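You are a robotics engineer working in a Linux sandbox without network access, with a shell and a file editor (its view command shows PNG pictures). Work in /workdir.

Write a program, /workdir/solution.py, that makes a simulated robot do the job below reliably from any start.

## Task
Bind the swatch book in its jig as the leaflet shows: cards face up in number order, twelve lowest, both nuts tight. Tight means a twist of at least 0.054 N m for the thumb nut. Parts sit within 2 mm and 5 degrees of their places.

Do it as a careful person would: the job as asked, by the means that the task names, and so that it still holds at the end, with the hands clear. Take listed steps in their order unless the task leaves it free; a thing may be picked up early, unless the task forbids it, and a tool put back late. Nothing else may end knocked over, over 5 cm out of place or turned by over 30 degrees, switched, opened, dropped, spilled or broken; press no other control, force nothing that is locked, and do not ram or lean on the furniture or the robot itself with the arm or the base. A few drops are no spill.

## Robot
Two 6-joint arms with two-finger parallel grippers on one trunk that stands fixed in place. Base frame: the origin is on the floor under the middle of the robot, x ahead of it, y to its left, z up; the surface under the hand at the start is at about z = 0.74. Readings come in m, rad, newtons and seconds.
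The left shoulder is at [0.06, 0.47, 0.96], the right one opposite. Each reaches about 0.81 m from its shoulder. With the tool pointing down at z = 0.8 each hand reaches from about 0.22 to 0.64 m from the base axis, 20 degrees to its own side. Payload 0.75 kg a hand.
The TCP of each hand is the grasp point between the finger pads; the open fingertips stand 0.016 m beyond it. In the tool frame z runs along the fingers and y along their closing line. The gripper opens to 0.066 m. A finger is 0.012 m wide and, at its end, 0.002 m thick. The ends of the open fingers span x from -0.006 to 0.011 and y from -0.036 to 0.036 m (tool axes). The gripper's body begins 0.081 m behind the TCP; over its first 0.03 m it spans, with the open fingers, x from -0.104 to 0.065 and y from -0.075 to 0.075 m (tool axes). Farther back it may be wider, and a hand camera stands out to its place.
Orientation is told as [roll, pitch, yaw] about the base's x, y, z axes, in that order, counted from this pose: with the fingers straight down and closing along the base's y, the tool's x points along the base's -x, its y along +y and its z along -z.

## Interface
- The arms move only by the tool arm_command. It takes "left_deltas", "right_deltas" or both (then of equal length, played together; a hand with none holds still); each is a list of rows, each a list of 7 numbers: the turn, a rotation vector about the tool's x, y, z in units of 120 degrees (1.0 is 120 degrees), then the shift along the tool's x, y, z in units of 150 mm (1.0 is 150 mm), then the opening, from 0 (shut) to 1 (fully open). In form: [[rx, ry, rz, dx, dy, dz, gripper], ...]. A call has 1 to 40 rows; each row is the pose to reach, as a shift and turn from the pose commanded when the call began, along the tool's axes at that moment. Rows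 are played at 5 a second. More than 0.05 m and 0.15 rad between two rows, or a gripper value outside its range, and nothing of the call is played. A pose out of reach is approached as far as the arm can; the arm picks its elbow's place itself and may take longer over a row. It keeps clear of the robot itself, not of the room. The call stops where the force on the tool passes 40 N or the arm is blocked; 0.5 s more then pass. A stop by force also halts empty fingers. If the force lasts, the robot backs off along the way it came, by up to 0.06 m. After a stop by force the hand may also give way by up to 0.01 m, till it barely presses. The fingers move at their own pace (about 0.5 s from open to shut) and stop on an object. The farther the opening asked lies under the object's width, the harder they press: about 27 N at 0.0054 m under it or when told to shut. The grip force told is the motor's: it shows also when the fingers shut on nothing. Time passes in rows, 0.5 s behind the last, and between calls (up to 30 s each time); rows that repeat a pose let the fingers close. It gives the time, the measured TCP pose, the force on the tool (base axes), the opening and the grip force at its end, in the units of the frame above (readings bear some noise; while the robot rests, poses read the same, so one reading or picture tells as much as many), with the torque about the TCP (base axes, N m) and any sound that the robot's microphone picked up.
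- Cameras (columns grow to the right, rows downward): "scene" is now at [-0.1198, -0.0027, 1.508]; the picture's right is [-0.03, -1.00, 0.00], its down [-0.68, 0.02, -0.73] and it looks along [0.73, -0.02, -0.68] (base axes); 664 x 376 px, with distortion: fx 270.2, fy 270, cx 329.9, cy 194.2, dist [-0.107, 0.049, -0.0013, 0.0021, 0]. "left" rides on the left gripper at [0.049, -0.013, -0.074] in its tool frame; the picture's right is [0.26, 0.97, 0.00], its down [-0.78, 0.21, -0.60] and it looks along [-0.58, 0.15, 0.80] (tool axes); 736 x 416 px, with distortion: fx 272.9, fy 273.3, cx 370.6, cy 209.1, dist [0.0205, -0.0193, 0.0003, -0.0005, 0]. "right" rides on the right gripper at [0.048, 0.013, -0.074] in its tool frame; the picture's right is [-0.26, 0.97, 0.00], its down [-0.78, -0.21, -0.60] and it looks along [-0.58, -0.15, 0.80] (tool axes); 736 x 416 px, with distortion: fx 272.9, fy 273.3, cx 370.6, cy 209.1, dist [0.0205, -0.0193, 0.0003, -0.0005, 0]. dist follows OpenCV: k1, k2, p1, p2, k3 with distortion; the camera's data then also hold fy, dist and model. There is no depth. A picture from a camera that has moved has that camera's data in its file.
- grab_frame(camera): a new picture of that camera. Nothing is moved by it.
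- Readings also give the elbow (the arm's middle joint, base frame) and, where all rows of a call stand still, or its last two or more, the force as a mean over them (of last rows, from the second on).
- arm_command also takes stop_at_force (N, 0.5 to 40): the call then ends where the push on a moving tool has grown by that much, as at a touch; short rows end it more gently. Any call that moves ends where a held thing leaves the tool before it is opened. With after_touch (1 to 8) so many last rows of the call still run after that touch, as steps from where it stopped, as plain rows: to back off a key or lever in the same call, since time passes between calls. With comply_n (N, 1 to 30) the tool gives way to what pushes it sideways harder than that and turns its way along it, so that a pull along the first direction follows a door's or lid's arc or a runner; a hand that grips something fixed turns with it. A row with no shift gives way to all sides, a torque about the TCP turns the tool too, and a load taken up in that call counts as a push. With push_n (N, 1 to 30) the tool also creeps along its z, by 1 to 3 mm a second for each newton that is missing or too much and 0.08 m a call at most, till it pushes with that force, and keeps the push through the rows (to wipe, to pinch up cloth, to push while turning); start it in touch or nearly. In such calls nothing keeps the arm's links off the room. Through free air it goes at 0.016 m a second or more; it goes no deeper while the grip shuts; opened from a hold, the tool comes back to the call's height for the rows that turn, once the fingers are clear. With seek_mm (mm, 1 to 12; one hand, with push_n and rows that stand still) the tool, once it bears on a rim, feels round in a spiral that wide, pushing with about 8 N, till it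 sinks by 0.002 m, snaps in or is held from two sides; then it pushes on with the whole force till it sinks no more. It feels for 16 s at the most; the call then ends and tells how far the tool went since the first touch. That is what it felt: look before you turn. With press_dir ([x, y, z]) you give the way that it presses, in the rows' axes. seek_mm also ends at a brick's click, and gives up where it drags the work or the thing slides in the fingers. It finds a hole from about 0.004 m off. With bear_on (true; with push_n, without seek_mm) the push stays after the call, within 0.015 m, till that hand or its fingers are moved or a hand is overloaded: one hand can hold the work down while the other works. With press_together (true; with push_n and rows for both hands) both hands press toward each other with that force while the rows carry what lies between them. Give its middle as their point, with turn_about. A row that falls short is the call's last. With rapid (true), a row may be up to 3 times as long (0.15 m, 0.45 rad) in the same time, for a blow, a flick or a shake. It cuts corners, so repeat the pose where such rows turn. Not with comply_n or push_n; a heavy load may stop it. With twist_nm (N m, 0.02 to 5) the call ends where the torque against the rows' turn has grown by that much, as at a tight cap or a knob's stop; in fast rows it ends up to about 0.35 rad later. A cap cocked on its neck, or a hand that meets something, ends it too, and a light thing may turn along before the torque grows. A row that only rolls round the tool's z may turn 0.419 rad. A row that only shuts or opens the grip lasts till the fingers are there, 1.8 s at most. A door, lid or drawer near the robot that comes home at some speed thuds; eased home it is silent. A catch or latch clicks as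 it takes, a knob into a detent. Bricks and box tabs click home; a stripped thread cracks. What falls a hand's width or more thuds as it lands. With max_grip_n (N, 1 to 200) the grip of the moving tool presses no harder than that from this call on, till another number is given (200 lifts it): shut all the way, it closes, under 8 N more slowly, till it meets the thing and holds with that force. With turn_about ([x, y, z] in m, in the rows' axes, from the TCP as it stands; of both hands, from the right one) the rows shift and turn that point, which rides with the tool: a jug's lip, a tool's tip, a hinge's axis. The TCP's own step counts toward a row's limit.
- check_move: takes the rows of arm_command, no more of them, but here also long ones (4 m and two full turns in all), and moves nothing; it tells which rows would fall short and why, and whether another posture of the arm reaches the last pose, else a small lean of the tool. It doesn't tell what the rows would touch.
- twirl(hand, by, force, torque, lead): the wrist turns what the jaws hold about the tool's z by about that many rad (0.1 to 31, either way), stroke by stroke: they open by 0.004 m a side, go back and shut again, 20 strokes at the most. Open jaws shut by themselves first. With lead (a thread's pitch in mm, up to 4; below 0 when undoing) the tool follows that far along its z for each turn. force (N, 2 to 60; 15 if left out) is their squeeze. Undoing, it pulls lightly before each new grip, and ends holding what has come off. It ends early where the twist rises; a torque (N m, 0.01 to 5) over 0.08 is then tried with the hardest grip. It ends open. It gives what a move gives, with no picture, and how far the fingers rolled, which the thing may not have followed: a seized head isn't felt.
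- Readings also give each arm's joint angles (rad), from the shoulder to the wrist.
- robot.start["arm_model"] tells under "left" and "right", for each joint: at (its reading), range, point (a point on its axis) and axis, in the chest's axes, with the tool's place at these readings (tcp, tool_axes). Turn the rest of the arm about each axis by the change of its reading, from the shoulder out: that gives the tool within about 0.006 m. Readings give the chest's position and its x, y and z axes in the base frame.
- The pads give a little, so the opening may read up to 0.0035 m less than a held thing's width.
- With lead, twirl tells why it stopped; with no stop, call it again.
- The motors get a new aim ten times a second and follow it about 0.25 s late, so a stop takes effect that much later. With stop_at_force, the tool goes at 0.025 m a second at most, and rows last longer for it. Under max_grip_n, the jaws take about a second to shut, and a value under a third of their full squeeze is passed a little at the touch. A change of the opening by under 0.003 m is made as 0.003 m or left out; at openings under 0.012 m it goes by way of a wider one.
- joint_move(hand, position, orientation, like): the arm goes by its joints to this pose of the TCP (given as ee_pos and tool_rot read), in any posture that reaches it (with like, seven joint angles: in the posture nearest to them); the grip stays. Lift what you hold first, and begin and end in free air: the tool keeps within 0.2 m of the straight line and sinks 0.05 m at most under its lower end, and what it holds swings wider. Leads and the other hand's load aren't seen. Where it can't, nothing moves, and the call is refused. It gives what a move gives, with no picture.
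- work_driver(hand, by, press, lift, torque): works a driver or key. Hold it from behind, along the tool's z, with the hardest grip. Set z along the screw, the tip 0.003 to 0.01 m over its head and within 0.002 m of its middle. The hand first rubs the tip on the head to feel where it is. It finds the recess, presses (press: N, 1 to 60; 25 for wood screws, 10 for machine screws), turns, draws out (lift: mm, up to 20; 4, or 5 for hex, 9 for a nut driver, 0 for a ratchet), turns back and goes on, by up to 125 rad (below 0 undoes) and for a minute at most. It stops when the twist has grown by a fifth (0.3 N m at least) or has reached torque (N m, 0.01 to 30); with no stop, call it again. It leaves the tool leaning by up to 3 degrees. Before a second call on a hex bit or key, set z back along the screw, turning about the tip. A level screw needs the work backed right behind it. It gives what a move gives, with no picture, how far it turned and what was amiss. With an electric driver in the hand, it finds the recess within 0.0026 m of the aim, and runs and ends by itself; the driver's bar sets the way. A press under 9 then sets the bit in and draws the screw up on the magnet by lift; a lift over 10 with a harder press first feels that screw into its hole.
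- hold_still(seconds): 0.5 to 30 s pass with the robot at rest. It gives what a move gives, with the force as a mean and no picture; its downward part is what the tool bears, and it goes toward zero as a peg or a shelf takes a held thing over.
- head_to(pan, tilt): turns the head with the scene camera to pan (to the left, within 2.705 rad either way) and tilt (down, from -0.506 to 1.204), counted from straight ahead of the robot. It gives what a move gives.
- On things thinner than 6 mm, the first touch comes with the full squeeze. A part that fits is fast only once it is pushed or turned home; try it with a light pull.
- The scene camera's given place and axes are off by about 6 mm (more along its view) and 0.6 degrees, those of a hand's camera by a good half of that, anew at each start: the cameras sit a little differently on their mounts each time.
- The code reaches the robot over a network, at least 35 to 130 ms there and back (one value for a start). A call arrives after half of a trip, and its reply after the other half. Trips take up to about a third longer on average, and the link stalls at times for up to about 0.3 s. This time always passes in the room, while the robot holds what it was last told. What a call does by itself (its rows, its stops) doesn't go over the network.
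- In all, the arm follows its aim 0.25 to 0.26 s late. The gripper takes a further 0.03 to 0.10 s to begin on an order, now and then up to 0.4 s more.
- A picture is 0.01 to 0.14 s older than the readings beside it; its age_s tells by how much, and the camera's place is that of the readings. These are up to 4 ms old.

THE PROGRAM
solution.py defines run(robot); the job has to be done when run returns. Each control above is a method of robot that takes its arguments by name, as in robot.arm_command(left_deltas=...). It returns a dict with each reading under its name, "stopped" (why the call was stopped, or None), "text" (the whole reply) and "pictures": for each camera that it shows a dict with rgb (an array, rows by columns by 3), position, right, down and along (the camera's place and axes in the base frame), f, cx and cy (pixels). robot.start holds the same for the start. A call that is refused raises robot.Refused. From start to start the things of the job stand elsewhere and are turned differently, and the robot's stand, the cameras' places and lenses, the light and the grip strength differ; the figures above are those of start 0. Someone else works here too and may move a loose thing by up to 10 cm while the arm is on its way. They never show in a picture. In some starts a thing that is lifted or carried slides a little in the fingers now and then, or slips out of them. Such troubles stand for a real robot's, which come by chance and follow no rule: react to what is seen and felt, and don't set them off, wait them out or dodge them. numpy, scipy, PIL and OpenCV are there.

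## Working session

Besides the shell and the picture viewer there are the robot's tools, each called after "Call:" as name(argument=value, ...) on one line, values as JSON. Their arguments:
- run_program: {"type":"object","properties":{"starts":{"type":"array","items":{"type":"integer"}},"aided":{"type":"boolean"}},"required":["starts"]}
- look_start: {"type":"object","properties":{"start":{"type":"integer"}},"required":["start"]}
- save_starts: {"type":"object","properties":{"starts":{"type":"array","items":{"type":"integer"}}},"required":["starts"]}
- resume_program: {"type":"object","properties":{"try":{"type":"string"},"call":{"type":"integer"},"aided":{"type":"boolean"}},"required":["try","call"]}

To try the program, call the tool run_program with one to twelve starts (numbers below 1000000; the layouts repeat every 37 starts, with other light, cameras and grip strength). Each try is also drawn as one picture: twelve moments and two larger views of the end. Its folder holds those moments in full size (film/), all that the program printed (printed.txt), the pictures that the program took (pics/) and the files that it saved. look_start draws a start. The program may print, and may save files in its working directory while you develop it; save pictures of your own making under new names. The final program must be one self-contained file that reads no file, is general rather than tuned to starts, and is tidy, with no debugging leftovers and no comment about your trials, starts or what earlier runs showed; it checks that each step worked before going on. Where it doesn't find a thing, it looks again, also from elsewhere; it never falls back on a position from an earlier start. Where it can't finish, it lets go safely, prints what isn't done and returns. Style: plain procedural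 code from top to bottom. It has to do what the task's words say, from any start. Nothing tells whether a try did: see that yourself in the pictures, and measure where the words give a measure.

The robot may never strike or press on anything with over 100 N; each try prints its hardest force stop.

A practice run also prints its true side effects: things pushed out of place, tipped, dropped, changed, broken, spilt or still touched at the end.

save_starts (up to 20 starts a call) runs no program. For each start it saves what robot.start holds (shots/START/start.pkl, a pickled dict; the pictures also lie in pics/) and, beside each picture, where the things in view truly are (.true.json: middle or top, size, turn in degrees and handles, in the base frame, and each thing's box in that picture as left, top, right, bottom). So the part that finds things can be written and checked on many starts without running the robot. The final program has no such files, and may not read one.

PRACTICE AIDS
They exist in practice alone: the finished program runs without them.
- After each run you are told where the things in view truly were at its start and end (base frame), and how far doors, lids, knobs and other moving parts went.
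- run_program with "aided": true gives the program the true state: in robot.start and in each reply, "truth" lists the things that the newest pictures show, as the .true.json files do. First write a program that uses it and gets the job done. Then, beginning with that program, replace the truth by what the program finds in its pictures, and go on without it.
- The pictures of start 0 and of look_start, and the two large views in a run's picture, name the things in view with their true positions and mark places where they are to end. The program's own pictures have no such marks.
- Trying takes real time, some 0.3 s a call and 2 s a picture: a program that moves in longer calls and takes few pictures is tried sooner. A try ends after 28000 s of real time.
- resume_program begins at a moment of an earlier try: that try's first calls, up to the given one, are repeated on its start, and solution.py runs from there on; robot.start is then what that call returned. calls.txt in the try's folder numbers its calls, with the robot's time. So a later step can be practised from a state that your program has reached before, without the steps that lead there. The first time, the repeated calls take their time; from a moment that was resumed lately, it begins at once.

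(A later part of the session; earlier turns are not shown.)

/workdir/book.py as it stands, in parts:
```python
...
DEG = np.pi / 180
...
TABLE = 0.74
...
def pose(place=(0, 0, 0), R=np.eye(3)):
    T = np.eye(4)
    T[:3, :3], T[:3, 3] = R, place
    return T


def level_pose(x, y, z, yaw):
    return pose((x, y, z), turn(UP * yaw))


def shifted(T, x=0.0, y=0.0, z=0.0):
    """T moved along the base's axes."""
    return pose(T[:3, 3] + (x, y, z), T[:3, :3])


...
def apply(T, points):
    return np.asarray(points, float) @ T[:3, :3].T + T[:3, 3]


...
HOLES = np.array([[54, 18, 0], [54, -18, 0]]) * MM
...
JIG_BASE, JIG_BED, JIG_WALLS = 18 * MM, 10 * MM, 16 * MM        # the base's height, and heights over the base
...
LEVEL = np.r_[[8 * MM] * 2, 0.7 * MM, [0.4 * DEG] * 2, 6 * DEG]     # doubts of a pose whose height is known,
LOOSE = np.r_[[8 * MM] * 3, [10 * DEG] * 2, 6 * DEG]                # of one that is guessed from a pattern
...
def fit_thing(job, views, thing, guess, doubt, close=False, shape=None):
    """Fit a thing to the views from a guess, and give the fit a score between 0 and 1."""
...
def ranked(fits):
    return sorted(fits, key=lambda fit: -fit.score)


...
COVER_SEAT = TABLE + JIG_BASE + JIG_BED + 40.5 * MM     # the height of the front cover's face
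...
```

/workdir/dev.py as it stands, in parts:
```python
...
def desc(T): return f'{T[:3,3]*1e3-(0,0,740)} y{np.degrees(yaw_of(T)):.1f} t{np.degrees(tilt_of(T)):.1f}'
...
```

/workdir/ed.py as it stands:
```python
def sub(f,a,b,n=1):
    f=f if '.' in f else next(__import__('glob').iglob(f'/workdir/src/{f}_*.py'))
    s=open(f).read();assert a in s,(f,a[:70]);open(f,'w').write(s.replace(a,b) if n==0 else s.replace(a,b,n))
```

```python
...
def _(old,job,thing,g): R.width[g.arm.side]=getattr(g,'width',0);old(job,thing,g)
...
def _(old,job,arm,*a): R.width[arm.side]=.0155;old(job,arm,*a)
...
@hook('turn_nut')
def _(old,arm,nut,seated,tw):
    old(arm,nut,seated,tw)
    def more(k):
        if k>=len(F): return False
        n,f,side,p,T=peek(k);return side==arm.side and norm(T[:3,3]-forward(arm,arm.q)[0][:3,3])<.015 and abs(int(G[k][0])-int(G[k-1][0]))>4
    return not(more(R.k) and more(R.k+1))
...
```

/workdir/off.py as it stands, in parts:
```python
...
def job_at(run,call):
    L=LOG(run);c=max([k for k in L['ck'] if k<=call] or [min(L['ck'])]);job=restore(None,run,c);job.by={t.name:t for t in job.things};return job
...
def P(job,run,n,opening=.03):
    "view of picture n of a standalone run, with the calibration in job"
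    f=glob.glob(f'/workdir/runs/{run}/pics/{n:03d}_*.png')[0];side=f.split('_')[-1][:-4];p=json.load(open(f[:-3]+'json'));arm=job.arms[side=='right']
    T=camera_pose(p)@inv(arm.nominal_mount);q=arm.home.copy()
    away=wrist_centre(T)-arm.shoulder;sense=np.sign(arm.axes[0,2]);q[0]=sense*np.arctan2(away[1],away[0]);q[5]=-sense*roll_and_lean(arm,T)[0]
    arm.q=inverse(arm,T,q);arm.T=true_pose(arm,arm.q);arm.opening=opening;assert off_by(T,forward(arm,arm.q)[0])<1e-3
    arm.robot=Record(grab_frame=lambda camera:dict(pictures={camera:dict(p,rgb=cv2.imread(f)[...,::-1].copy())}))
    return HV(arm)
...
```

Call:
run_program(starts=[308,309,310,311])

```text
start 308: the program ran to its end; ended at 2357 s after 1565 calls; force stops 0; side effects: none; picture: runs/049_start308/film.png
truly, at the start (base frame, m): binding jig middle [0.535, -0.09, 0.757], turned -90.0 degrees; back cover middle [0.742, -0.407, 0.77], turned -160.0 degrees; lemon yellow swatch card middle [0.557, 0.136, 0.755], turned -95.0 degrees; ochre swatch card middle [0.49, -0.268, 0.755], turned -91.0 degrees; orange swatch card middle [0.407, 0.3, 0.755], turned -95.0 degrees; scarlet swatch card middle [0.639, 0.128, 0.755], turned -95.0 degrees; rose swatch card middle [0.569, -0.419, 0.755], turned -91.0 degrees; violet swatch card middle [0.489, 0.292, 0.755], turned -95.0 degrees; ultramarine swatch card middle [0.487, -0.418, 0.755], turned -91.0 degrees; turquoise swatch card middle [0.57, 0.285, 0.755], turned -95.0 degrees; sap green swatch card middle [0.394, 0.15, 0.755], turned -95.0 degrees; burnt sienna swatch card middle [0.572, -0.269, 0.755], turned -91.0 degrees; slate grey swatch card middle [0.652, 0.278, 0.755], turned -95.0 degrees; lamp black swatch card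 middle [0.475, 0.143, 0.755], turned -95.0 degrees; front cover middle [0.654, -0.271, 0.755], turned -91.0 degrees; spine bar middle [0.428, 0.041, 0.742], turned 164.0 degrees
truly, at the end (base frame, m): binding jig middle [0.401, -0.093, 0.757], turned -90.0 degrees; back cover middle [0.401, -0.092, 0.795], turned -90.0 degrees; lemon yellow swatch card middle [0.4, -0.092, 0.804], turned -90.0 degrees; ochre swatch card middle [0.401, -0.092, 0.801], turned -90.0 degrees; orange swatch card middle [0.4, -0.092, 0.798], turned -90.0 degrees; scarlet swatch card middle [0.4, -0.092, 0.795], turned -90.0 degrees; rose swatch card middle [0.401, -0.092, 0.793], turned -90.0 degrees; violet swatch card middle [0.401, -0.092, 0.79], turned -90.0 degrees; ultramarine swatch card middle [0.4, -0.092, 0.787], turned -90.0 degrees; turquoise swatch card middle [0.401, -0.092, 0.784], turned -90.0 degrees; sap green swatch card middle [0.401, -0.092, 0.781], turned -90.0 degrees; burnt sienna swatch card middle [0.401, -0.092, 0.778], turned -90.0 degrees; slate grey swatch card middle [0.401, -0.092, 0.775], turned -90.0 degrees; lamp black swatch card middle [0.4, -0.092, 0.772], turned -90.0 degrees; front cover middle [0.401, -0.092, 0.807], turned -90.0 degrees; spine bar middle [0.401, -0.038, 0.811], turned -90.0 degrees
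the second nut is not on its post; trying again
the second nut sits askew in the fingers; trying again
the second nut does not take on its post; trying again
the second nut does not lie where it was put; trying again
there is no way to take the second nut; trying again
there is no way to take the second nut; trying again
there is no way to take the second nut; trying again
there is no way to take the second nut; trying again
there is no way to take the second nut; trying again
Stopped: the second nut lies a little differently.  Not done: second nut

start 309: the program ran to its end; ended at 1749 s after 1195 calls; force stops 0; side effects: none; picture: runs/049_start309/film.png
truly, at the start (base frame, m): binding jig middle [0.485, -0.04, 0.757], turned -90.0 degrees; back cover middle [0.663, -0.375, 0.773], turned -64.0 degrees; lemon yellow swatch card middle [0.508, 0.183, 0.755], turned -94.0 degrees; ochre swatch card middle [0.429, -0.24, 0.755], turned -90.0 degrees; orange swatch card middle [0.356, 0.346, 0.755], turned -94.0 degrees; scarlet swatch card middle [0.59, 0.177, 0.755], turned -94.0 degrees; rose swatch card middle [0.511, -0.39, 0.755], turned -90.0 degrees; violet swatch card middle [0.438, 0.339, 0.755], turned -94.0 degrees; ultramarine swatch card middle [0.429, -0.39, 0.755], turned -90.0 degrees; turquoise swatch card middle [0.519, 0.333, 0.755], turned -94.0 degrees; sap green swatch card middle [0.344, 0.196, 0.755], turned -94.0 degrees; burnt sienna swatch card middle [0.511, -0.24, 0.755], turned -90.0 degrees; slate grey swatch card middle [0.601, 0.327, 0.755], turned -94.0 degrees; lamp black swatch card middle [0.426, 0.19, 0.755], turned -94.0 degrees; front cover middle [0.593, -0.24, 0.755], turned -90.0 degrees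; spine bar middle [0.324, -0.448, 0.748], turned 149.0 degrees
truly, at the end (base frame, m): binding jig middle [0.49, -0.03, 0.757], turned -88.0 degrees; back cover middle [0.49, -0.03, 0.795], turned -88.0 degrees; lemon yellow swatch card middle [0.489, -0.03, 0.804], turned -88.0 degrees; ochre swatch card middle [0.49, -0.03, 0.801], turned -88.0 degrees; orange swatch card middle [0.49, -0.03, 0.798], turned -88.0 degrees; scarlet swatch card middle [0.49, -0.03, 0.795], turned -88.0 degrees; rose swatch card middle [0.49, -0.03, 0.793], turned -88.0 degrees; violet swatch card middle [0.49, -0.03, 0.79], turned -88.0 degrees; ultramarine swatch card middle [0.489, -0.03, 0.787], turned -88.0 degrees; turquoise swatch card middle [0.49, -0.03, 0.784], turned -88.0 degrees; sap green swatch card middle [0.49, -0.03, 0.781], turned -88.0 degrees; burnt sienna swatch card middle [0.49, -0.03, 0.778], turned -88.0 degrees; slate grey swatch card middle [0.49, -0.03, 0.775], turned -88.0 degrees; lamp black swatch card middle [0.49, -0.03, 0.772], turned -88.0 degrees; front cover middle [0.489, -0.03, 0.807], turned -88.0 degrees; spine bar middle [0.488, 0.023, 0.811], turned -88.0 degrees
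the first nut sits askew in the fingers; trying again
the second nut is not where it was; trying again
The swatch book is bound.

start 310: the program ran to its end; ended at 1783 s after 1294 calls; force stops 0; side effects: none; picture: runs/049_start310/film.png
truly, at the start (base frame, m): binding jig middle [0.535, -0.09, 0.757], turned -90.0 degrees; back cover middle [0.708, -0.481, 0.775], turned -139.0 degrees; lemon yellow swatch card middle [0.571, 0.132, 0.755], turned -89.0 degrees; ochre swatch card middle [0.479, -0.29, 0.755], turned -90.0 degrees; orange swatch card middle [0.406, 0.28, 0.755], turned -89.0 degrees; scarlet swatch card middle [0.653, 0.133, 0.755], turned -89.0 degrees; rose swatch card middle [0.561, -0.44, 0.755], turned -90.0 degrees; violet swatch card middle [0.488, 0.281, 0.755], turned -89.0 degrees; ultramarine swatch card middle [0.479, -0.44, 0.755], turned -90.0 degrees; turquoise swatch card middle [0.57, 0.282, 0.755], turned -89.0 degrees; sap green swatch card middle [0.407, 0.13, 0.755], turned -89.0 degrees; burnt sienna swatch card middle [0.561, -0.29, 0.755], turned -90.0 degrees; slate grey swatch card middle [0.652, 0.283, 0.755], turned -89.0 degrees; lamp black swatch card middle [0.489, 0.131, 0.755], turned -89.0 degrees; front cover middle [0.643, -0.29, 0.755], turned -90.0 degrees; spine bar middle [0.44, -0.474, 0.748], turned 177.0 degrees
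truly, at the end (base frame, m): binding jig middle [0.54, -0.083, 0.757], turned -90.0 degrees; back cover middle [0.539, -0.083, 0.795], turned -90.0 degrees; lemon yellow swatch card middle [0.539, -0.083, 0.804], turned -90.0 degrees; ochre swatch card middle [0.539, -0.083, 0.801], turned -90.0 degrees; orange swatch card middle [0.539, -0.083, 0.798], turned -90.0 degrees; scarlet swatch card middle [0.539, -0.083, 0.795], turned -90.0 degrees; rose swatch card middle [0.539, -0.083, 0.793], turned -90.0 degrees; violet swatch card middle [0.539, -0.083, 0.79], turned -90.0 degrees; ultramarine swatch card middle [0.54, -0.083, 0.787], turned -90.0 degrees; turquoise swatch card middle [0.54, -0.083, 0.784], turned -90.0 degrees; sap green swatch card middle [0.54, -0.083, 0.781], turned -90.0 degrees; burnt sienna swatch card middle [0.54, -0.083, 0.778], turned -90.0 degrees; slate grey swatch card middle [0.538, -0.083, 0.775], turned -90.0 degrees; lamp black swatch card middle [0.539, -0.083, 0.772], turned -90.0 degrees; front cover middle [0.539, -0.084, 0.807], turned -90.0 degrees; spine bar middle [0.539, -0.03, 0.811], turned -90.0 degrees
stopped in row 8 (left hand): the held thing left the tool; trying again
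the second nut does not become tight; trying again
The swatch book is bound.

start 311: the program ran to its end; ended at 1566 s after 960 calls; force stops 0; side effects: none; picture: runs/049_start311/film.png
truly, at the start (base frame, m): binding jig middle [0.435, -0.04, 0.757], turned -90.0 degrees; back cover middle [0.625, -0.345, 0.77], turned -109.0 degrees; lemon yellow swatch card middle [0.46, 0.177, 0.755], turned -85.0 degrees; ochre swatch card middle [0.395, -0.243, 0.755], turned -92.0 degrees; orange swatch card middle [0.284, 0.313, 0.755], turned -85.0 degrees; scarlet swatch card middle [0.542, 0.184, 0.755], turned -85.0 degrees; rose swatch card middle [0.473, -0.396, 0.755], turned -92.0 degrees; violet swatch card middle [0.366, 0.319, 0.755], turned -85.0 degrees; ultramarine swatch card middle [0.391, -0.393, 0.755], turned -92.0 degrees; turquoise swatch card middle [0.447, 0.326, 0.755], turned -85.0 degrees; sap green swatch card middle [0.296, 0.163, 0.755], turned -85.0 degrees; burnt sienna swatch card middle [0.477, -0.246, 0.755], turned -92.0 degrees; slate grey swatch card middle [0.529, 0.333, 0.755], turned -85.0 degrees; lamp black swatch card middle [0.378, 0.17, 0.755], turned -85.0 degrees; front cover middle [0.559, -0.248, 0.755], turned -92.0 degrees; spine bar middle [0.272, -0.342, 0.748], turned -165.0 degrees
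truly, at the end (base frame, m): binding jig middle [0.365, -0.039, 0.757], turned -91.0 degrees; back cover middle [0.38, 0.084, 0.791], turned 50.0 degrees; lemon yellow swatch card middle [0.378, 0.087, 0.8], turned 52.0 degrees; ochre swatch card middle [0.378, 0.087, 0.797], turned 52.0 degrees; orange swatch card middle [0.378, 0.086, 0.794], turned 52.0 degrees; scarlet swatch card middle [0.378, 0.085, 0.791], turned 52.0 degrees; rose swatch card middle [0.378, 0.085, 0.789], turned 52.0 degrees; violet swatch card middle [0.378, 0.084, 0.786], turned 52.0 degrees; ultramarine swatch card middle [0.377, 0.084, 0.783], turned 52.0 degrees; turquoise swatch card middle [0.378, 0.083, 0.78], turned 52.0 degrees; sap green swatch card middle [0.379, 0.082, 0.777], turned 52.0 degrees; burnt sienna swatch card middle [0.378, 0.082, 0.774], turned 52.0 degrees; slate grey swatch card middle [0.378, 0.082, 0.772], turned 52.0 degrees; lamp black swatch card middle [0.378, 0.081, 0.769], turned 52.0 degrees; front cover middle [0.378, 0.088, 0.803], turned 52.0 degrees; spine bar middle [0.345, 0.047, 0.815], turned 51.0 degrees
the back cover does not lie in its place; trying again
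the first nut is not on its post; trying again
the book is not where it was; trying again
the book is not where it was; trying again
the book is not where it was; trying again
the book is not where it was; trying again
the book is not where it was; trying again
the book is not where it was; trying again
the book is not where it was; trying again
the book is not where it was; trying again
the book is not where it was; trying again
the book is not where it was; trying again
Stopped: the book is not where it was.  Not done: first nut, second nut
```

```bash
cd /workdir; cat pv.py; for s in 308 309 310 311; do ls runs/049_start$s/pics | grep -c png; done; grep -n "turn_nut" ghost.py; tail -5 runs/049_start311/calls.txt
```

```text
# pv.py RUN cols scale a:b|n ...  pictures of a standalone run by file number; env CROP
import sys,glob,os,cv2,numpy as np
run=sys.argv[1];cols=int(sys.argv[2]);sc=float(sys.argv[3])
F={int(os.path.basename(f).split('_')[0]):f for f in glob.glob(f'runs/{run}/pics/*.png') if 'scene' not in f}
ks=[]
for a in sys.argv[4:]:
    if ':' in a: lo,hi=map(int,a.split(':'));ks+=[k for k in sorted(F) if lo<=k<=hi]
    else: ks.append(int(a))
ims=[]
for k in ks:
    im=cv2.imread(F[k])
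    if os.environ.get('CROP'): a,b,c,d=map(int,os.environ['CROP'].split(','));im=im[b:d,a:c]
    im=cv2.resize(im,None,fx=sc,fy=sc,interpolation=cv2.INTER_CUBIC if sc>1 else cv2.INTER_AREA)
    cv2.putText(im,os.path.basename(F[k])[:-4],(4,im.shape[0]-6),0,.5,(255,0,255),1);ims.append(im)
H,W=ims[0].shape[:2];M=np.zeros(((len(ims)+cols-1)//cols*H,cols*W,3),np.uint8)
for k,i in enumerate(ims): M[k//cols*H:k//cols*H+H,k%cols*W:k%cols*W+W]=i
cv2.imwrite('pics/m.png',M)
336
232
219
254
38:@hook('turn_nut')
956 1552.4 s arm_command
957 1552.5 s grab_frame
958 1559.9 s arm_command
959 1560.0 s grab_frame
960 1566.2 s arm_command
```

View /workdir/runs/049_start311/film.png

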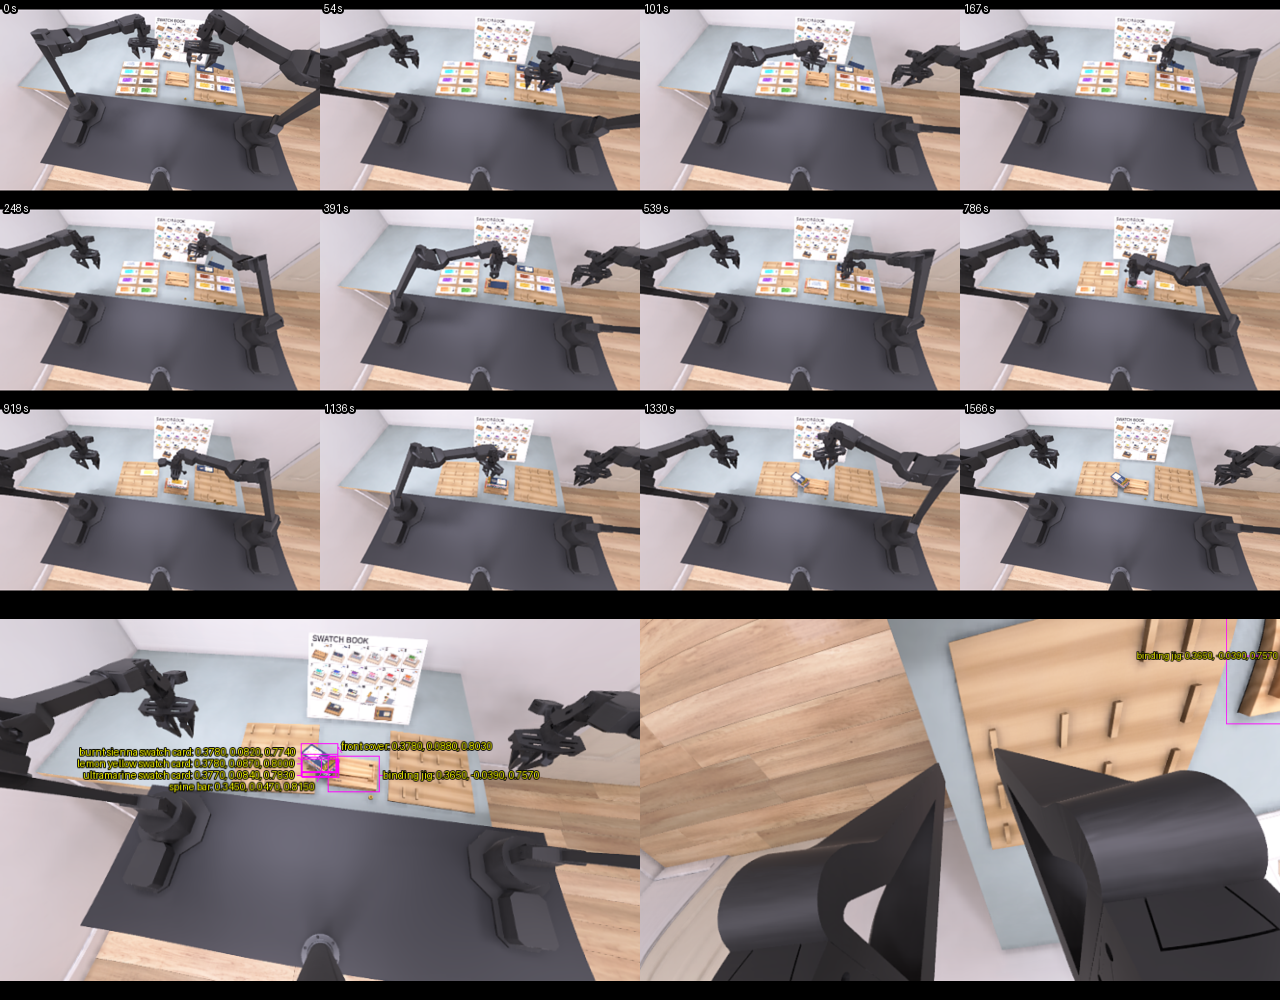

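```bash
cd /workdir; cat > pl.py <<'EOF'
# pl.py RUN t0 t1: pictures with call, time, camera pose
import sys,glob,os,json,numpy as np
D='runs/'+sys.argv[1];t0,t1=map(float,sys.argv[2:4])
F=sorted((int(os.path.basename(f).split('_')[0]),f) for f in glob.glob(D+'/pics/*.png') if not os.path.basename(f).startswith('000'))
G=[l.split() for l in open(D+'/calls.txt') if 'grab_frame' in l]
for (n,f),g in zip(F,G):
    if t0<=float(g[1])<=t1:
        p=json.load(open(f[:-3]+'json'));R=np.array([p['right'],p['down'],p['along']]).T;s=1 if 'right' in f else -1
        M=np.array([[-.26*s,.97,0],[-.78,-.21*s,-.6],[-.58,-.15*s,.8]]).T;Rt=R@M.T;tip=np.array(p['position'])+Rt@(np.array([.0025,0,.0155])-(.0485,.013*s,-.074))
        print(n,f.split('_')[-1][0],g[0],g[1],(tip*1e3-(0,0,740)).round(1),'yaw',round(np.degrees(np.arctan2(Rt[1,0],Rt[0,0]))),'lean',round(np.degrees(np.arccos(min(1,-Rt[2,2])))))
EOF
python pl.py 049_start311 1130 1290
```

```text
815 l 759 1145.7 [357.7  25.  112.7] yaw -79 lean 3
829 l 773 1163.4 [352.3  27.2  80.5] yaw -79 lean 2
849 l 793 1184.7 [356.2  32.8  79.8] yaw -78 lean 3
866 l 809 1202.0 [360.3  31.9  82.3] yaw -78 lean 3
881 l 824 1220.0 [361.3  39.7  79.9] yaw -77 lean 2
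886 r 829 1231.7 [341.1 -48.2 176.2] yaw -153 lean 1
888 r 831 1235.5 [361.  -56.9 174.8] yaw -88 lean 1
890 r 833 1239.2 [315.9 -60.3 252. ] yaw -153 lean 0
892 r 835 1243.0 [361.9 -88.  256. ] yaw -88 lean 1
894 r 837 1248.8 [335.7 -22.6 176.2] yaw 157 lean 2
896 r 839 1256.3 [384.5 -57.1 174.9] yaw -43 lean 1
899 r 841 1262.0 [346.3 -44.5 165.8] yaw -153 lean 1
901 r 843 1265.9 [361.7 -55.7 166.4] yaw -88 lean 0
903 r 845 1269.6 [315.5 -60.1 250.1] yaw -153 lean 0
905 r 847 1273.5 [361.1 -89.4 258.8] yaw -88 lean 1
907 r 849 1279.4 [334.5 -23.9 175.1] yaw 157 lean 1
909 r 851 1286.9 [385.1 -56.3 178.5] yaw -43 lean 2
```

```bash
cd /workdir; python pl.py 049_start311 1020 1146; sed -n '745,828p' runs/049_start311/calls.txt | awk '{printf "%s:%s%s ",$1,$2,($4=="grab_frame"?"P":"")}'; python pv.py 049_start311 3 0.72 800:892
```

```text
733 r 679 1022.8 [364.4  17.1  77.8] yaw 1 lean 12
738 r 684 1028.4 [365.1  15.9  96.6] yaw 2 lean 12
741 r 687 1038.0 [334.2 -21.3 165.6] yaw 158 lean 1
743 r 689 1045.3 [387.4 -59.  168.1] yaw -43 lean 1
745 r 691 1048.3 [366.8 -11.2 105. ] yaw -89 lean 1
759 r 705 1071.3 [338.2 -23.3 167.1] yaw 157 lean 1
762 r 707 1078.6 [386.5 -58.5 167.4] yaw -43 lean 1
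764 r 709 1084.2 [ 288.7 -296.1   53.7] yaw -136 lean 3
772 r 717 1093.7 [ 290.4 -296.6   30.3] yaw -137 lean 3
774 r 719 1097.6 [324.5  29.1 111.7] yaw -67 lean 2
794 r 739 1116.8 [348.6  17.4  85.1] yaw -111 lean 1
796 r 741 1118.1 [348.1  18.1  87.7] yaw -112 lean 1
815 l 759 1145.7 [357.7  25.  112.7] yaw -79 lean 3
745:1125.1 746:1130.1 747:1130.9 748:1131.7 749:1132.4 750:1133.2 751:1134.0 752:1134.7 753:1135.6 754:1137.3 755:1138.1 756:1141.5 757:1142.2 758:1145.6 759:1145.7P 760:1148.9 761:1149.8 762:1150.6 763:1152.0 764:1152.7 765:1153.5 766:1154.9 767:1156.3 768:1157.0 769:1157.8 770:1159.2 771:1160.0 772:1163.3 773:1163.4P 774:1164.4 775:1165.2 776:1166.1 777:1166.9 778:1167.7 779:1168.4 780:1169.4 781:1170.2 782:1170.9 783:1171.9 784:1172.6 785:1174.0 786:1175.4 787:1176.7 788:1177.7 789:1178.5 790:1180.2 791:1181.1 792:1184.6 793:1184.7P 794:1185.8 795:1186.5 796:1187.3 797:1188.1 798:1188.8 799:1189.8 800:1190.6 801:1191.9 802:1193.3 803:1194.7 804:1195.6 805:1196.4 806:1197.8 807:1198.5 808:1201.9 809:1202.0P 810:1203.3 811:1205.0 812:1205.8 813:1207.4 814:1208.7 815:1210.1 816:1210.9 817:1211.6 818:1212.4 819:1213.2 820:1214.0 821:1215.8 822:1216.6 823:1220.0 824:1220.0P 825:1221.5 826:1223.1 827:1227.9 828:1231.7 
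```

View /workdir/pics/m.png

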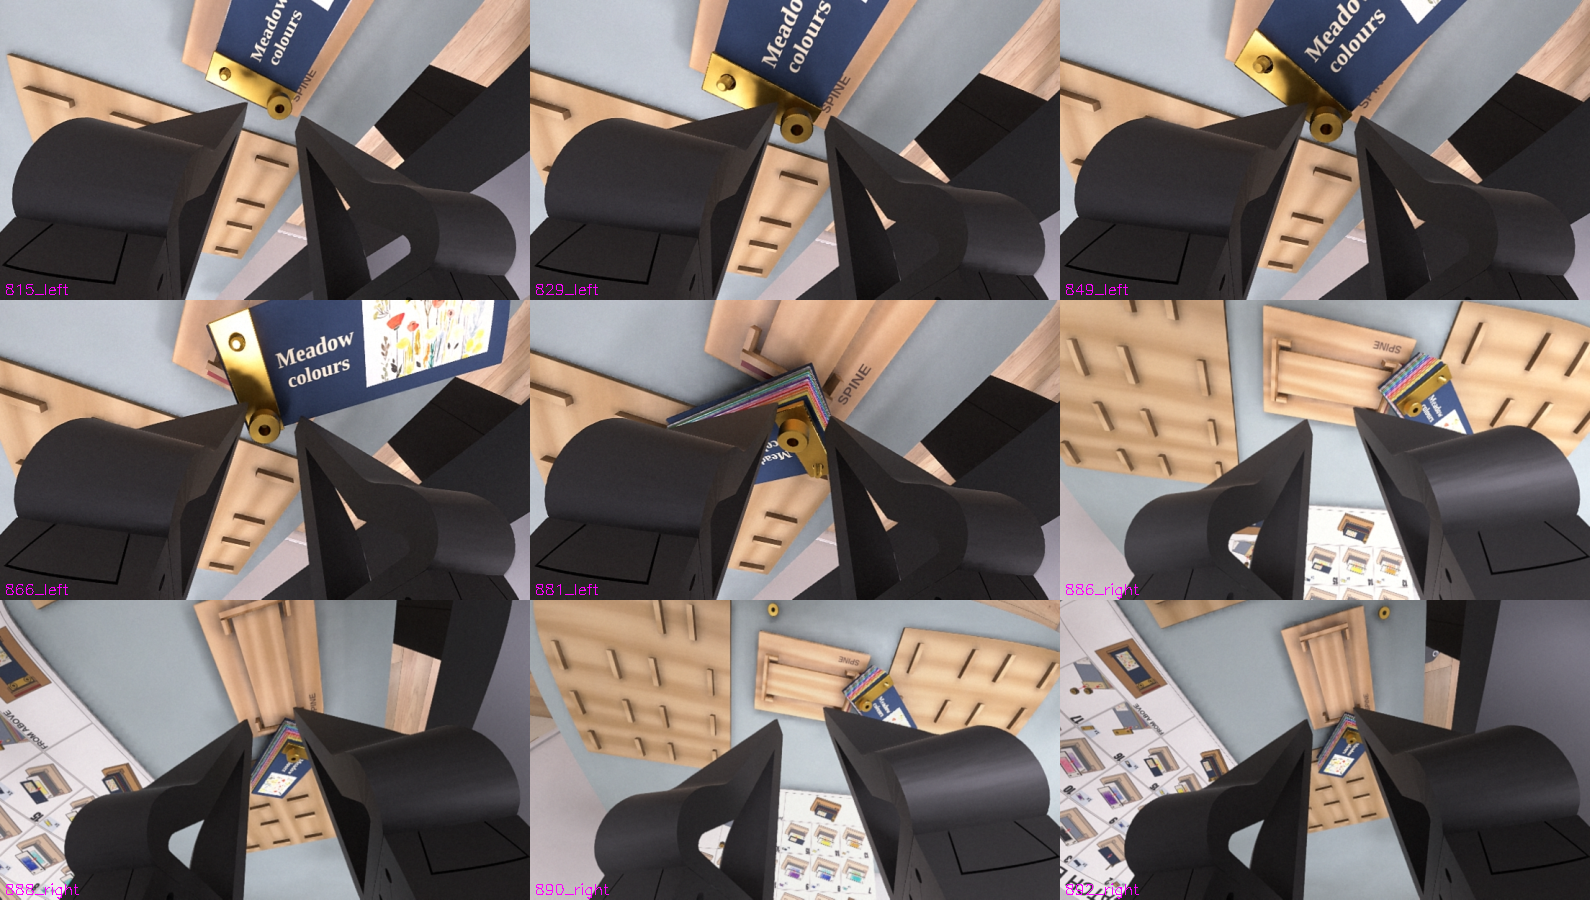

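```bash
cd /workdir; CROP=170,0,620,260 python pv.py 049_start311 3 1.2 762 774 794 796 815 829
```

```text
(no output)
```

View /workdir/pics/m.png

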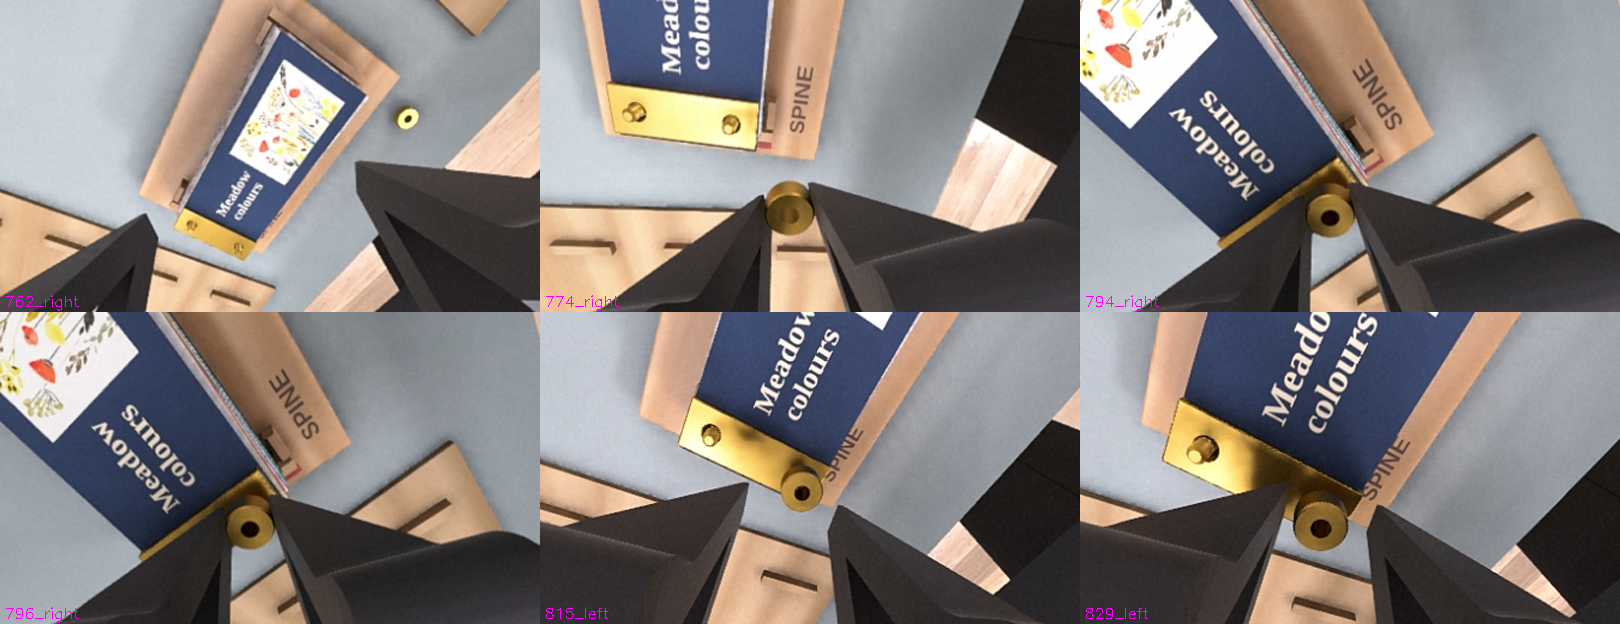

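```bash
cd /workdir; python - <<'EOF'
from ed import sub
sub('/workdir/ghost.py','''def _(old,arm,nut,seated,tw):
    old(arm,nut,seated,tw)''','''def _(old,arm,nut,seated,tw,lead):
    old(arm,nut,seated,tw,lead)''')
EOF
ls shots | wc -l; ls shots | tr '\n' ' '; python pl.py 049_start308 1250 2357 | awk '{printf "%s%s c%s t%s %s %s %s y%s l%s\n",$1,$2,$3,$4,$5,$6,$7,$(NF-2),$NF}' | head -150 | column -c 200
```

```text
61
0 1 10 11 12 13 14 147 15 16 17 18 19 2 20 200 201 202 203 204 205 206 207 208 209 21 210 211 212 213 214 215 216 217 218 22 23 24 25 26 27 28 29 3 30 300 301 302 303 31 32 33 34 35 36 4 5 6 7 8 9 bash: column: command not found
```

Call:
save_starts(starts=[308,309,310,311])

```text
shots/308: start.pkl, pics/000_scene.true.json, pics/000_right.true.json, pics/000_left.true.json
shots/309: start.pkl, pics/000_scene.true.json, pics/000_right.true.json, pics/000_left.true.json
shots/310: start.pkl, pics/000_scene.true.json, pics/000_right.true.json, pics/000_left.true.json
shots/311: start.pkl, pics/000_scene.true.json, pics/000_right.true.json, pics/000_left.true.json
```

```bash
cd /workdir; nproc; (timeout 500 python ghost.py 049_start311 > g311.out 2>&1 &) ; timeout 500 python ghost.py 049_start308 > g308.out 2>&1; sleep 2; tail -3 g311.out g308.out; for s in 311 308; do grep -c DIVERGES runs/049_start$s/log.txt; tail -1 runs/049_start$s/log.txt | cut -c1-100; done; grep -v "settle\|lower\|slow" runs/049_start311/log.txt | sed -n '/CHECKPOINT spine bar/,$p' | cut -c1-170 | head -60
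```

```text
2
6
[87 158s r36 v39] DIVERGES 108 right right 102mm
16
[104 200s r34 v47] CHECKPOINT end real 34stail: option used in invalid context -- 3
```

```bash
cd /workdir; sleep 20; cat > t50.py <<'EOF'
from off import *
run='049_start311';job=job_at(run,9999)
for p in job.parts[:-2]: p.placed=True
job.jig.T=level_pose(.365,-.039,TABLE+JIG_BASE,89*DEG);job.front.T=level_pose(.365,-.039,COVER_SEAT,89*DEG);job.back.T=shifted(job.front.T,z=-.038)
job.bar.T=job.front.T@pose((.054,0,.004))
T=job.front.T
for n,o in ((759,.066),(762,.066),(774,.0142),(794,.0142),(796,.0142),(815,.027),(829,.027),(849,.027),(866,.027)):
    v=P(job,run,n,o);out=[]
    for doubt in (LEVEL,LOOSE):
        f=ranked(fit_thing(job,[v],job.front,T@level_pose(.054,.018,0,y*DEG)@pose((-.054,-.018,z)),doubt,True) for y in (0,-8,-16,-30,-45) for z in (0,.005))[0]
        out.append(f's{f.score:.2f}/{f.seen:.2f} {desc(f.T)} spine z {apply(f.T,HOLES)[:,2]*1e3-740}')
    g=fit_thing(job,[v],job.jig,job.jig.T,LEVEL,True)
    print(n,' | '.join(out),f'jig s{g.score:.2f}/{g.seen:.2f}',desc(g.T))
EOF
python t50.py
```

```text
759 s0.71/1.00 [368.96 -42.05  68.85] y89.0 t0.1 spine z [68.87 68.83] | s0.51/1.00 [367.11 -41.8   70.92] y90.8 t3.7 spine z [71.24 73.39] jig s0.90/0.92 [368.71 -42.55  18.32] y88.6 t0.0
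762 s0.63/1.00 [369.05 -42.69  68.33] y88.4 t0.2 spine z [68.32 68.43] | s0.62/1.00 [368.9  -42.59  68.35] y88.5 t2.9 spine z [67.44 69.25] jig s0.86/0.88 [369.46 -43.63  18.25] y88.5 t0.1
774 s0.49/0.26 [367.29 -44.64  73.11] y88.4 t0.1 spine z [73.05 73.02] | s0.52/0.26 [367.55 -44.12  72.51] y88.3 t1.1 spine z [71.38 71.56] jig s0.48/0.53 [369.14 -42.89  18.25] y88.4 t0.1
794 s0.32/0.46 [365.38 -42.05  68.48] y88.0 t0.0 spine z [68.48 68.48] | s0.55/0.43 [364.29 -41.07  77.72] y88.3 t3.2 spine z [78.71 80.34] jig s0.53/0.43 [365.22 -43.35  17.79] y85.6 t0.0
796 s0.36/0.46 [365.34 -40.92  68.5 ] y88.2 t0.0 spine z [68.49 68.49] | s0.56/0.44 [364.08 -39.83  79.22] y88.6 t4.0 spine z [82.02 83.13] jig s0.49/0.44 [364.73 -43.17  17.7 ] y85.5 t0.1
815 s0.43/0.33 [369.24 -39.75  68.78] y88.4 t0.0 spine z [68.83 68.82] | s0.67/0.33 [369.11 -39.84  68.21] y88.3 t4.8 spine z [72.91 72.46] jig s0.35/0.51 [369.64 -36.2   17.9 ] y89.3 t0.1
829 s0.16/0.24 [364.8  -39.55  68.44] y89.8 t0.0 spine z [68.43 68.43] | s0.13/0.26 [366.81 -38.11  71.57] y88.5 t1.0 spine z [72.39 71.92] jig s0.37/0.43 [369.32 -42.    17.97] y89.1 t0.1
849 s0.23/0.25 [358.89 -42.98  68.5 ] y82.1 t0.0 spine z [68.5 68.5] | s0.45/0.33 [357.49 -36.84  65.1 ] y79.1 t11.7 spine z [54.23 58.69] jig s0.34/0.46 [369.3  -40.41  17.88] y88.9 t0.1
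866 s0.55/0.52 [322.49 -39.83  68.72] y45.5 t0.1 spine z [68.75 68.72] | s0.51/0.52 [322.86 -39.61  66.12] y44.1 t7.5 spine z [70.75 66.35] jig s0.46/0.46 [366.47 -40.71  18.01] y86.2 t0.0
```

```bash
cd /workdir; python pl.py 049_start308 1300 2357 | awk '{$3="";print}' | sed 's/ yaw / y/; s/ lean / l/; s/  */ /g' | paste - - - | cut -c1-190 | head -64
```

```text
932 r 1308.1 [377.9 -36.3 78.6] y33 l2	948 r 1326.0 [379.9 -36.1 78.7] y32 l3	966 r 1342.8 [381.4 -31.3 78.3] y33 l3
984 r 1366.8 [366.8 -69.1 166.4] y148 l2	986 r 1374.2 [ 414.3 -112.6 166.1] y-53 l2	988 r 1378.8 [ 332.3 -303.6 50.1] y-121 l3
995 r 1387.6 [ 333.2 -304.6 26.4] y-122 l2	997 r 1391.2 [371.2 -25.7 112. ] y-70 l2	1005 r 1400.5 [417.3 -32.9 85.6] y-115 l2
1007 r 1401.9 [417.8 -33.1 90.1] y-115 l2	1009 r 1403.3 [417.8 -32.9 94.2] y-115 l2	1012 r 1407.3 [373.9 -25.1 102.1] y-70 l1
1021 r 1416.6 [417.8 -31.5 87.4] y-115 l2	1023 r 1418.0 [419. -31.6 92.8] y-115 l2	1025 r 1419.4 [419.1 -31.4 96.8] y-115 l2
1028 r 1423.5 [373.3 -22.9 104.6] y-71 l2	1043 r 1440.2 [416.9 -31.5 85.7] y-115 l3	1045 r 1441.6 [417. -31.5 90.4] y-115 l2
1047 r 1443.0 [417. -31.6 94.3] y-115 l2	1050 r 1447.1 [373.8 -23. 104. ] y-71 l2	1068 r 1465.7 [415.7 -36. 81.2] y-115 l2
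1070 r 1467.1 [415.8 -35.8 85.6] y-115 l2	1072 r 1468.5 [417.2 -34.5 93.3] y-115 l3	1075 r 1472.6 [374.4 -24.6 102.7] y-70 l2
1086 r 1484.4 [414. -34.5 83. ] y-115 l2	1088 r 1485.7 [413.9 -34.8 87.3] y-115 l2	1105 r 1513.0 [412.9 -36.4 115.2] y29 l2
1107 r 1521.9 [376.3 -94.4 167.1] y-163 l2	1109 r 1525.8 [ 392.2 -109.6 167.5] y-98 l1	1111 r 1531.8 [370.3 -73.8 175.4] y147 l2
1113 r 1539.4 [ 417.7 -110.9 175.5] y-53 l3	1116 l 1548.3 [307.1 255.7 217.2] y144 l3	1119 r 1555.0 [407.8 -40.7 149.8] y-161 l2
1121 r 1560.1 [393.2 -62.5 127.3] y-96 l1	1124 r 1563.2 [397.2 -57.3 120.8] y-101 l3	1131 r 1574.1 [391.3 -60.3 85.5] y-101 l1
1133 r 1576.8 [373.1 -24.9 109.7] y-69 l2	1149 r 1593.4 [416.7 -34.1 77.9] y-114 l2	1151 r 1594.9 [417.1 -34. 82.5] y-114 l2
1153 r 1596.3 [416.4 -34.8 86. ] y-114 l2	1156 r 1600.4 [373.3 -25.9 108.8] y-70 l1	1164 r 1614.9 [375.9 -94.6 166.4] y-162 l2
1166 r 1618.8 [ 392.9 -111.6 166.7] y-98 l2	1168 r 1624.9 [371.1 -74.1 175.2] y147 l2	1170 r 1632.5 [ 417.6 -113.9 174.6] y-53 l2
1173 l 1641.2 [310.9 257. 217.6] y144 l3	1177 r 1647.9 [396.8 -57.1 126.8] y-161 l3	1179 r 1653.0 [395.8 -63.3 125.3] y-96 l1
1181 r 1656.8 [399.6 -58.2 116.4] y-101 l3	1191 r 1669.7 [398.4 -60.5 86.8] y-101 l2	1193 r 1672.3 [372.5 -24.9 113.2] y-69 l2
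1207 r 1686.7 [413.5 -37.8 85.1] y-115 l2	1209 r 1688.1 [413.2 -37.7 89.2] y-114 l2	1211 r 1689.5 [412.5 -38.5 97. ] y-114 l2
1214 r 1693.7 [374.1 -25.1 105.5] y-70 l1	1237 r 1717.5 [417.1 -35.4 86.3] y-115 l2	1239 r 1718.9 [417.1 -36. 89.1] y-115 l2
1241 r 1720.3 [416.7 -36.4 91.9] y-115 l2	1244 r 1724.4 [373.7 -24.6 104.9] y-70 l2	1256 r 1736.8 [416.2 -36.1 85. ] y-115 l2
1258 r 1738.2 [416.3 -36.4 89.8] y-115 l2	1260 r 1739.7 [416.1 -36.5 95.6] y-115 l2	1263 r 1743.8 [373.9 -23.9 104.9] y-70 l2
1284 r 1765.8 [416.5 -35. 85.2] y-115 l2	1286 r 1767.2 [416.4 -35. 90. ] y-115 l2	1288 r 1768.6 [416.3 -35.2 93.5] y-115 l2
1291 r 1772.8 [375.4 -23.3 103.4] y-70 l2	1305 r 1787.5 [416.4 -34.2 84.3] y-115 l2	1307 r 1788.9 [417.1 -33.8 87.8] y-115 l2
1309 r 1790.3 [417.7 -33.1 93.1] y-115 l2	1312 r 1794.6 [375.7 -24.1 103.9] y-70 l1	1330 r 1813.3 [416. -34.3 84.8] y-114 l2
1332 r 1814.7 [416.2 -34.3 89.1] y-114 l3	1334 r 1816.2 [415.3 -35.3 92.2] y-114 l2	1337 r 1820.3 [374.4 -23.9 104.1] y-70 l1
1347 r 1831.5 [415.6 -34.4 81.2] y-115 l2	1349 r 1833.0 [416.8 -33.2 88.7] y-115 l3	1351 r 1834.4 [417.9 -32.2 97.5] y-115 l3
1354 r 1838.5 [374.6 -24.7 104.4] y-70 l2	1371 r 1855.6 [414.3 -35.4 84.9] y-115 l2	1373 r 1857.0 [413.7 -35.8 90.6] y-115 l2
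1375 r 1858.4 [414.6 -35.1 98.4] y-115 l2	1378 r 1862.6 [374.2 -25.4 104.7] y-70 l1	1386 r 1871.7 [413.4 -37.1 87.3] y-115 l2
1388 r 1873.1 [414.9 -36.1 95.1] y-115 l2	1390 r 1874.5 [414.1 -37.5 99.6] y-115 l2	1393 r 1878.6 [373. -25.4 105.6] y-70 l1
1415 r 1901.4 [415.9 -38.5 85.8] y-115 l2	1417 r 1902.9 [416.8 -38.1 89.8] y-115 l2	1419 r 1904.3 [416.7 -38.1 96.4] y-115 l2
1422 r 1908.5 [373.6 -24.9 102.4] y-70 l1	1440 r 1926.7 [419.2 -35.9 84.7] y-115 l2	1442 r 1928.0 [419.3 -35.8 89.9] y-115 l3
1444 r 1929.5 [419.4 -35.9 94.9] y-115 l3	1447 r 1933.6 [373. -24.6 103.7] y-70 l1	1460 r 1947.5 [419.3 -33. 84.8] y-114 l2
1462 r 1948.9 [419. -32.9 87.8] y-114 l2	1464 r 1950.3 [418.9 -32.6 91.1] y-114 l2	1474 r 1965.8 [376.4 -93.2 167.2] y-162 l2
1476 r 1969.8 [ 393.6 -110.2 167.4] y-98 l2	1478 r 1975.9 [370.9 -74.1 173.6] y147 l3	1480 r 1983.4 [ 417. -112.6 174.3] y-53 l2
1483 l 1992.1 [311.6 258.4 216.3] y144 l4	1486 r 1998.9 [395.3 -59.2 133. ] y-161 l3	1488 r 2004.3 [396.4 -61.6 133.1] y-96 l2
1490 r 2008.9 [400.7 -57.4 119.1] y-101 l3	1497 r 2017.7 [398.9 -58.3 86.7] y-101 l2	1499 r 2020.8 [ 341.6 -261. 34.1] y-101 l2
1507 r 2028.9 [ 339.3 -266.1 38.5] y-101 l1	1511 r 2036.4 [378.3 -98.3 176.7] y-163 l2	1513 r 2040.4 [ 393.9 -111.2 174.8] y-98 l2
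1515 r 2046.5 [371.5 -75. 174.6] y147 l2	1517 r 2054.2 [ 417.3 -113.4 174.9] y-53 l2	1519 r 2059.7 [ 310.9 -364.3 216.7] y-159 l2
1521 r 2062.4 [ 343.1 -261.6 73.1] y-176 l3	1523 r 2067.3 [ 345.5 -265.7 65.6] y-111 l3	1526 r 2072.0 [ 344.1 -263.7 53.9] y-102 l3
1530 r 2087.0 [377.8 -99. 175.6] y-163 l2	1532 r 2091.0 [ 394. -111.1 173.4] y-98 l2	1534 r 2097.1 [371.2 -75.1 173.2] y147 l2
1536 r 2104.7 [ 418. -113.8 174.5] y-53 l2	1538 r 2110.2 [ 313.1 -363.5 216.4] y-159 l2	1540 r 2112.9 [ 343.2 -257.1 59.2] y-175 l3
1542 r 2117.3 [ 344.1 -265.8 70.4] y-112 l3	1545 r 2121.6 [ 345.7 -262.9 51.5] y-102 l3	1550 r 2136.8 [377.6 -98.4 173.7] y-163 l2
1552 r 2140.8 [ 392.9 -110.6 172.9] y-98 l2	1554 r 2146.9 [373.1 -73.9 173.4] y147 l2	1556 r 2154.3 [ 419. -113.8 174.3] y-53 l2
1558 r 2159.9 [ 312.3 -364.7 216.2] y-159 l2	1560 r 2162.6 [ 342.8 -257. 58.7] y-175 l3	1562 r 2167.3 [ 341.9 -266. 73.9] y-111 l3
1564 r 2172.0 [ 308.3 -263.5 141. ] y-175 l2	1566 r 2176.6 [ 324.8 -299. 151.5] y-111 l1	1568 r 2181.1 [ 344.8 -262.2 50.8] y-102 l3
1572 r 2195.8 [377.9 -99.7 173.2] y-163 l2	1574 r 2199.8 [ 392.7 -111. 172.6] y-98 l2	1576 r 2205.9 [371.6 -74.9 174.6] y147 l2
1578 r 2213.5 [ 420. -114.3 174.2] y-53 l2	1580 r 2219.0 [ 314. -364.8 217.2] y-159 l2	1582 r 2221.8 [ 343.8 -257.9 63. ] y-175 l3
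1584 r 2226.0 [ 343.5 -265.2 72.5] y-111 l3	1587 r 2230.5 [ 347.4 -262.7 53.5] y-102 l3	1592 r 2245.8 [377.4 -99.7 173.2] y-163 l2
1594 r 2249.8 [ 394.4 -111.5 173. ] y-98 l2	1596 r 2255.9 [371.5 -74.3 173.2] y147 l2	1598 r 2263.6 [ 418. -113.3 173.3] y-53 l2
1600 r 2269.1 [ 314.6 -365.1 215.4] y-158 l2	1602 r 2271.8 [ 344. -259.1 57.6] y-175 l3	1604 r 2276.5 [ 343.9 -266.3 74.3] y-111 l3
1606 r 2281.3 [ 309.3 -263.4 138.9] y-175 l2	1608 r 2285.8 [ 324.6 -298.5 150.6] y-111 l1	1610 r 2290.0 [ 346.6 -261.4 51. ] y-102 l3
1614 r 2305.3 [377.3 -98.4 174.5] y-163 l2	1616 r 2309.3 [ 393.7 -111.6 173.5] y-98 l2	1618 r 2315.5 [371.3 -74.3 173.7] y147 l2
1620 r 2323.1 [ 417.7 -112.5 174.5] y-53 l2	1622 r 2328.6 [ 311.6 -364.4 216. ] y-159 l2	1624 r 2331.3 [ 342.6 -258.7 59.7] y-176 l3
1626 r 2335.8 [ 342.9 -264.7 73.7] y-111 l3	1628 r 2340.6 [ 309. -263.9 141.8] y-175 l2	1630 r 2345.6 [ 325.3 -298.3 150.6] y-111 l2
1632 r 2349.5 [ 347.5 -261.8 53.8] y-102 l3		
```

```bash
cd /workdir; CROP=250,40,560,250 python pv.py 049_start308 5 1.05 997 1005 1007 1009 1012 1021 1023 1025 1043 1047 1068 1070 1072 1086 1088 1105 1107 1121 1124 1131 1133 1149 1153 1207 1211 1499 1507 1521 1523 1526
```

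```text
(no output)
```

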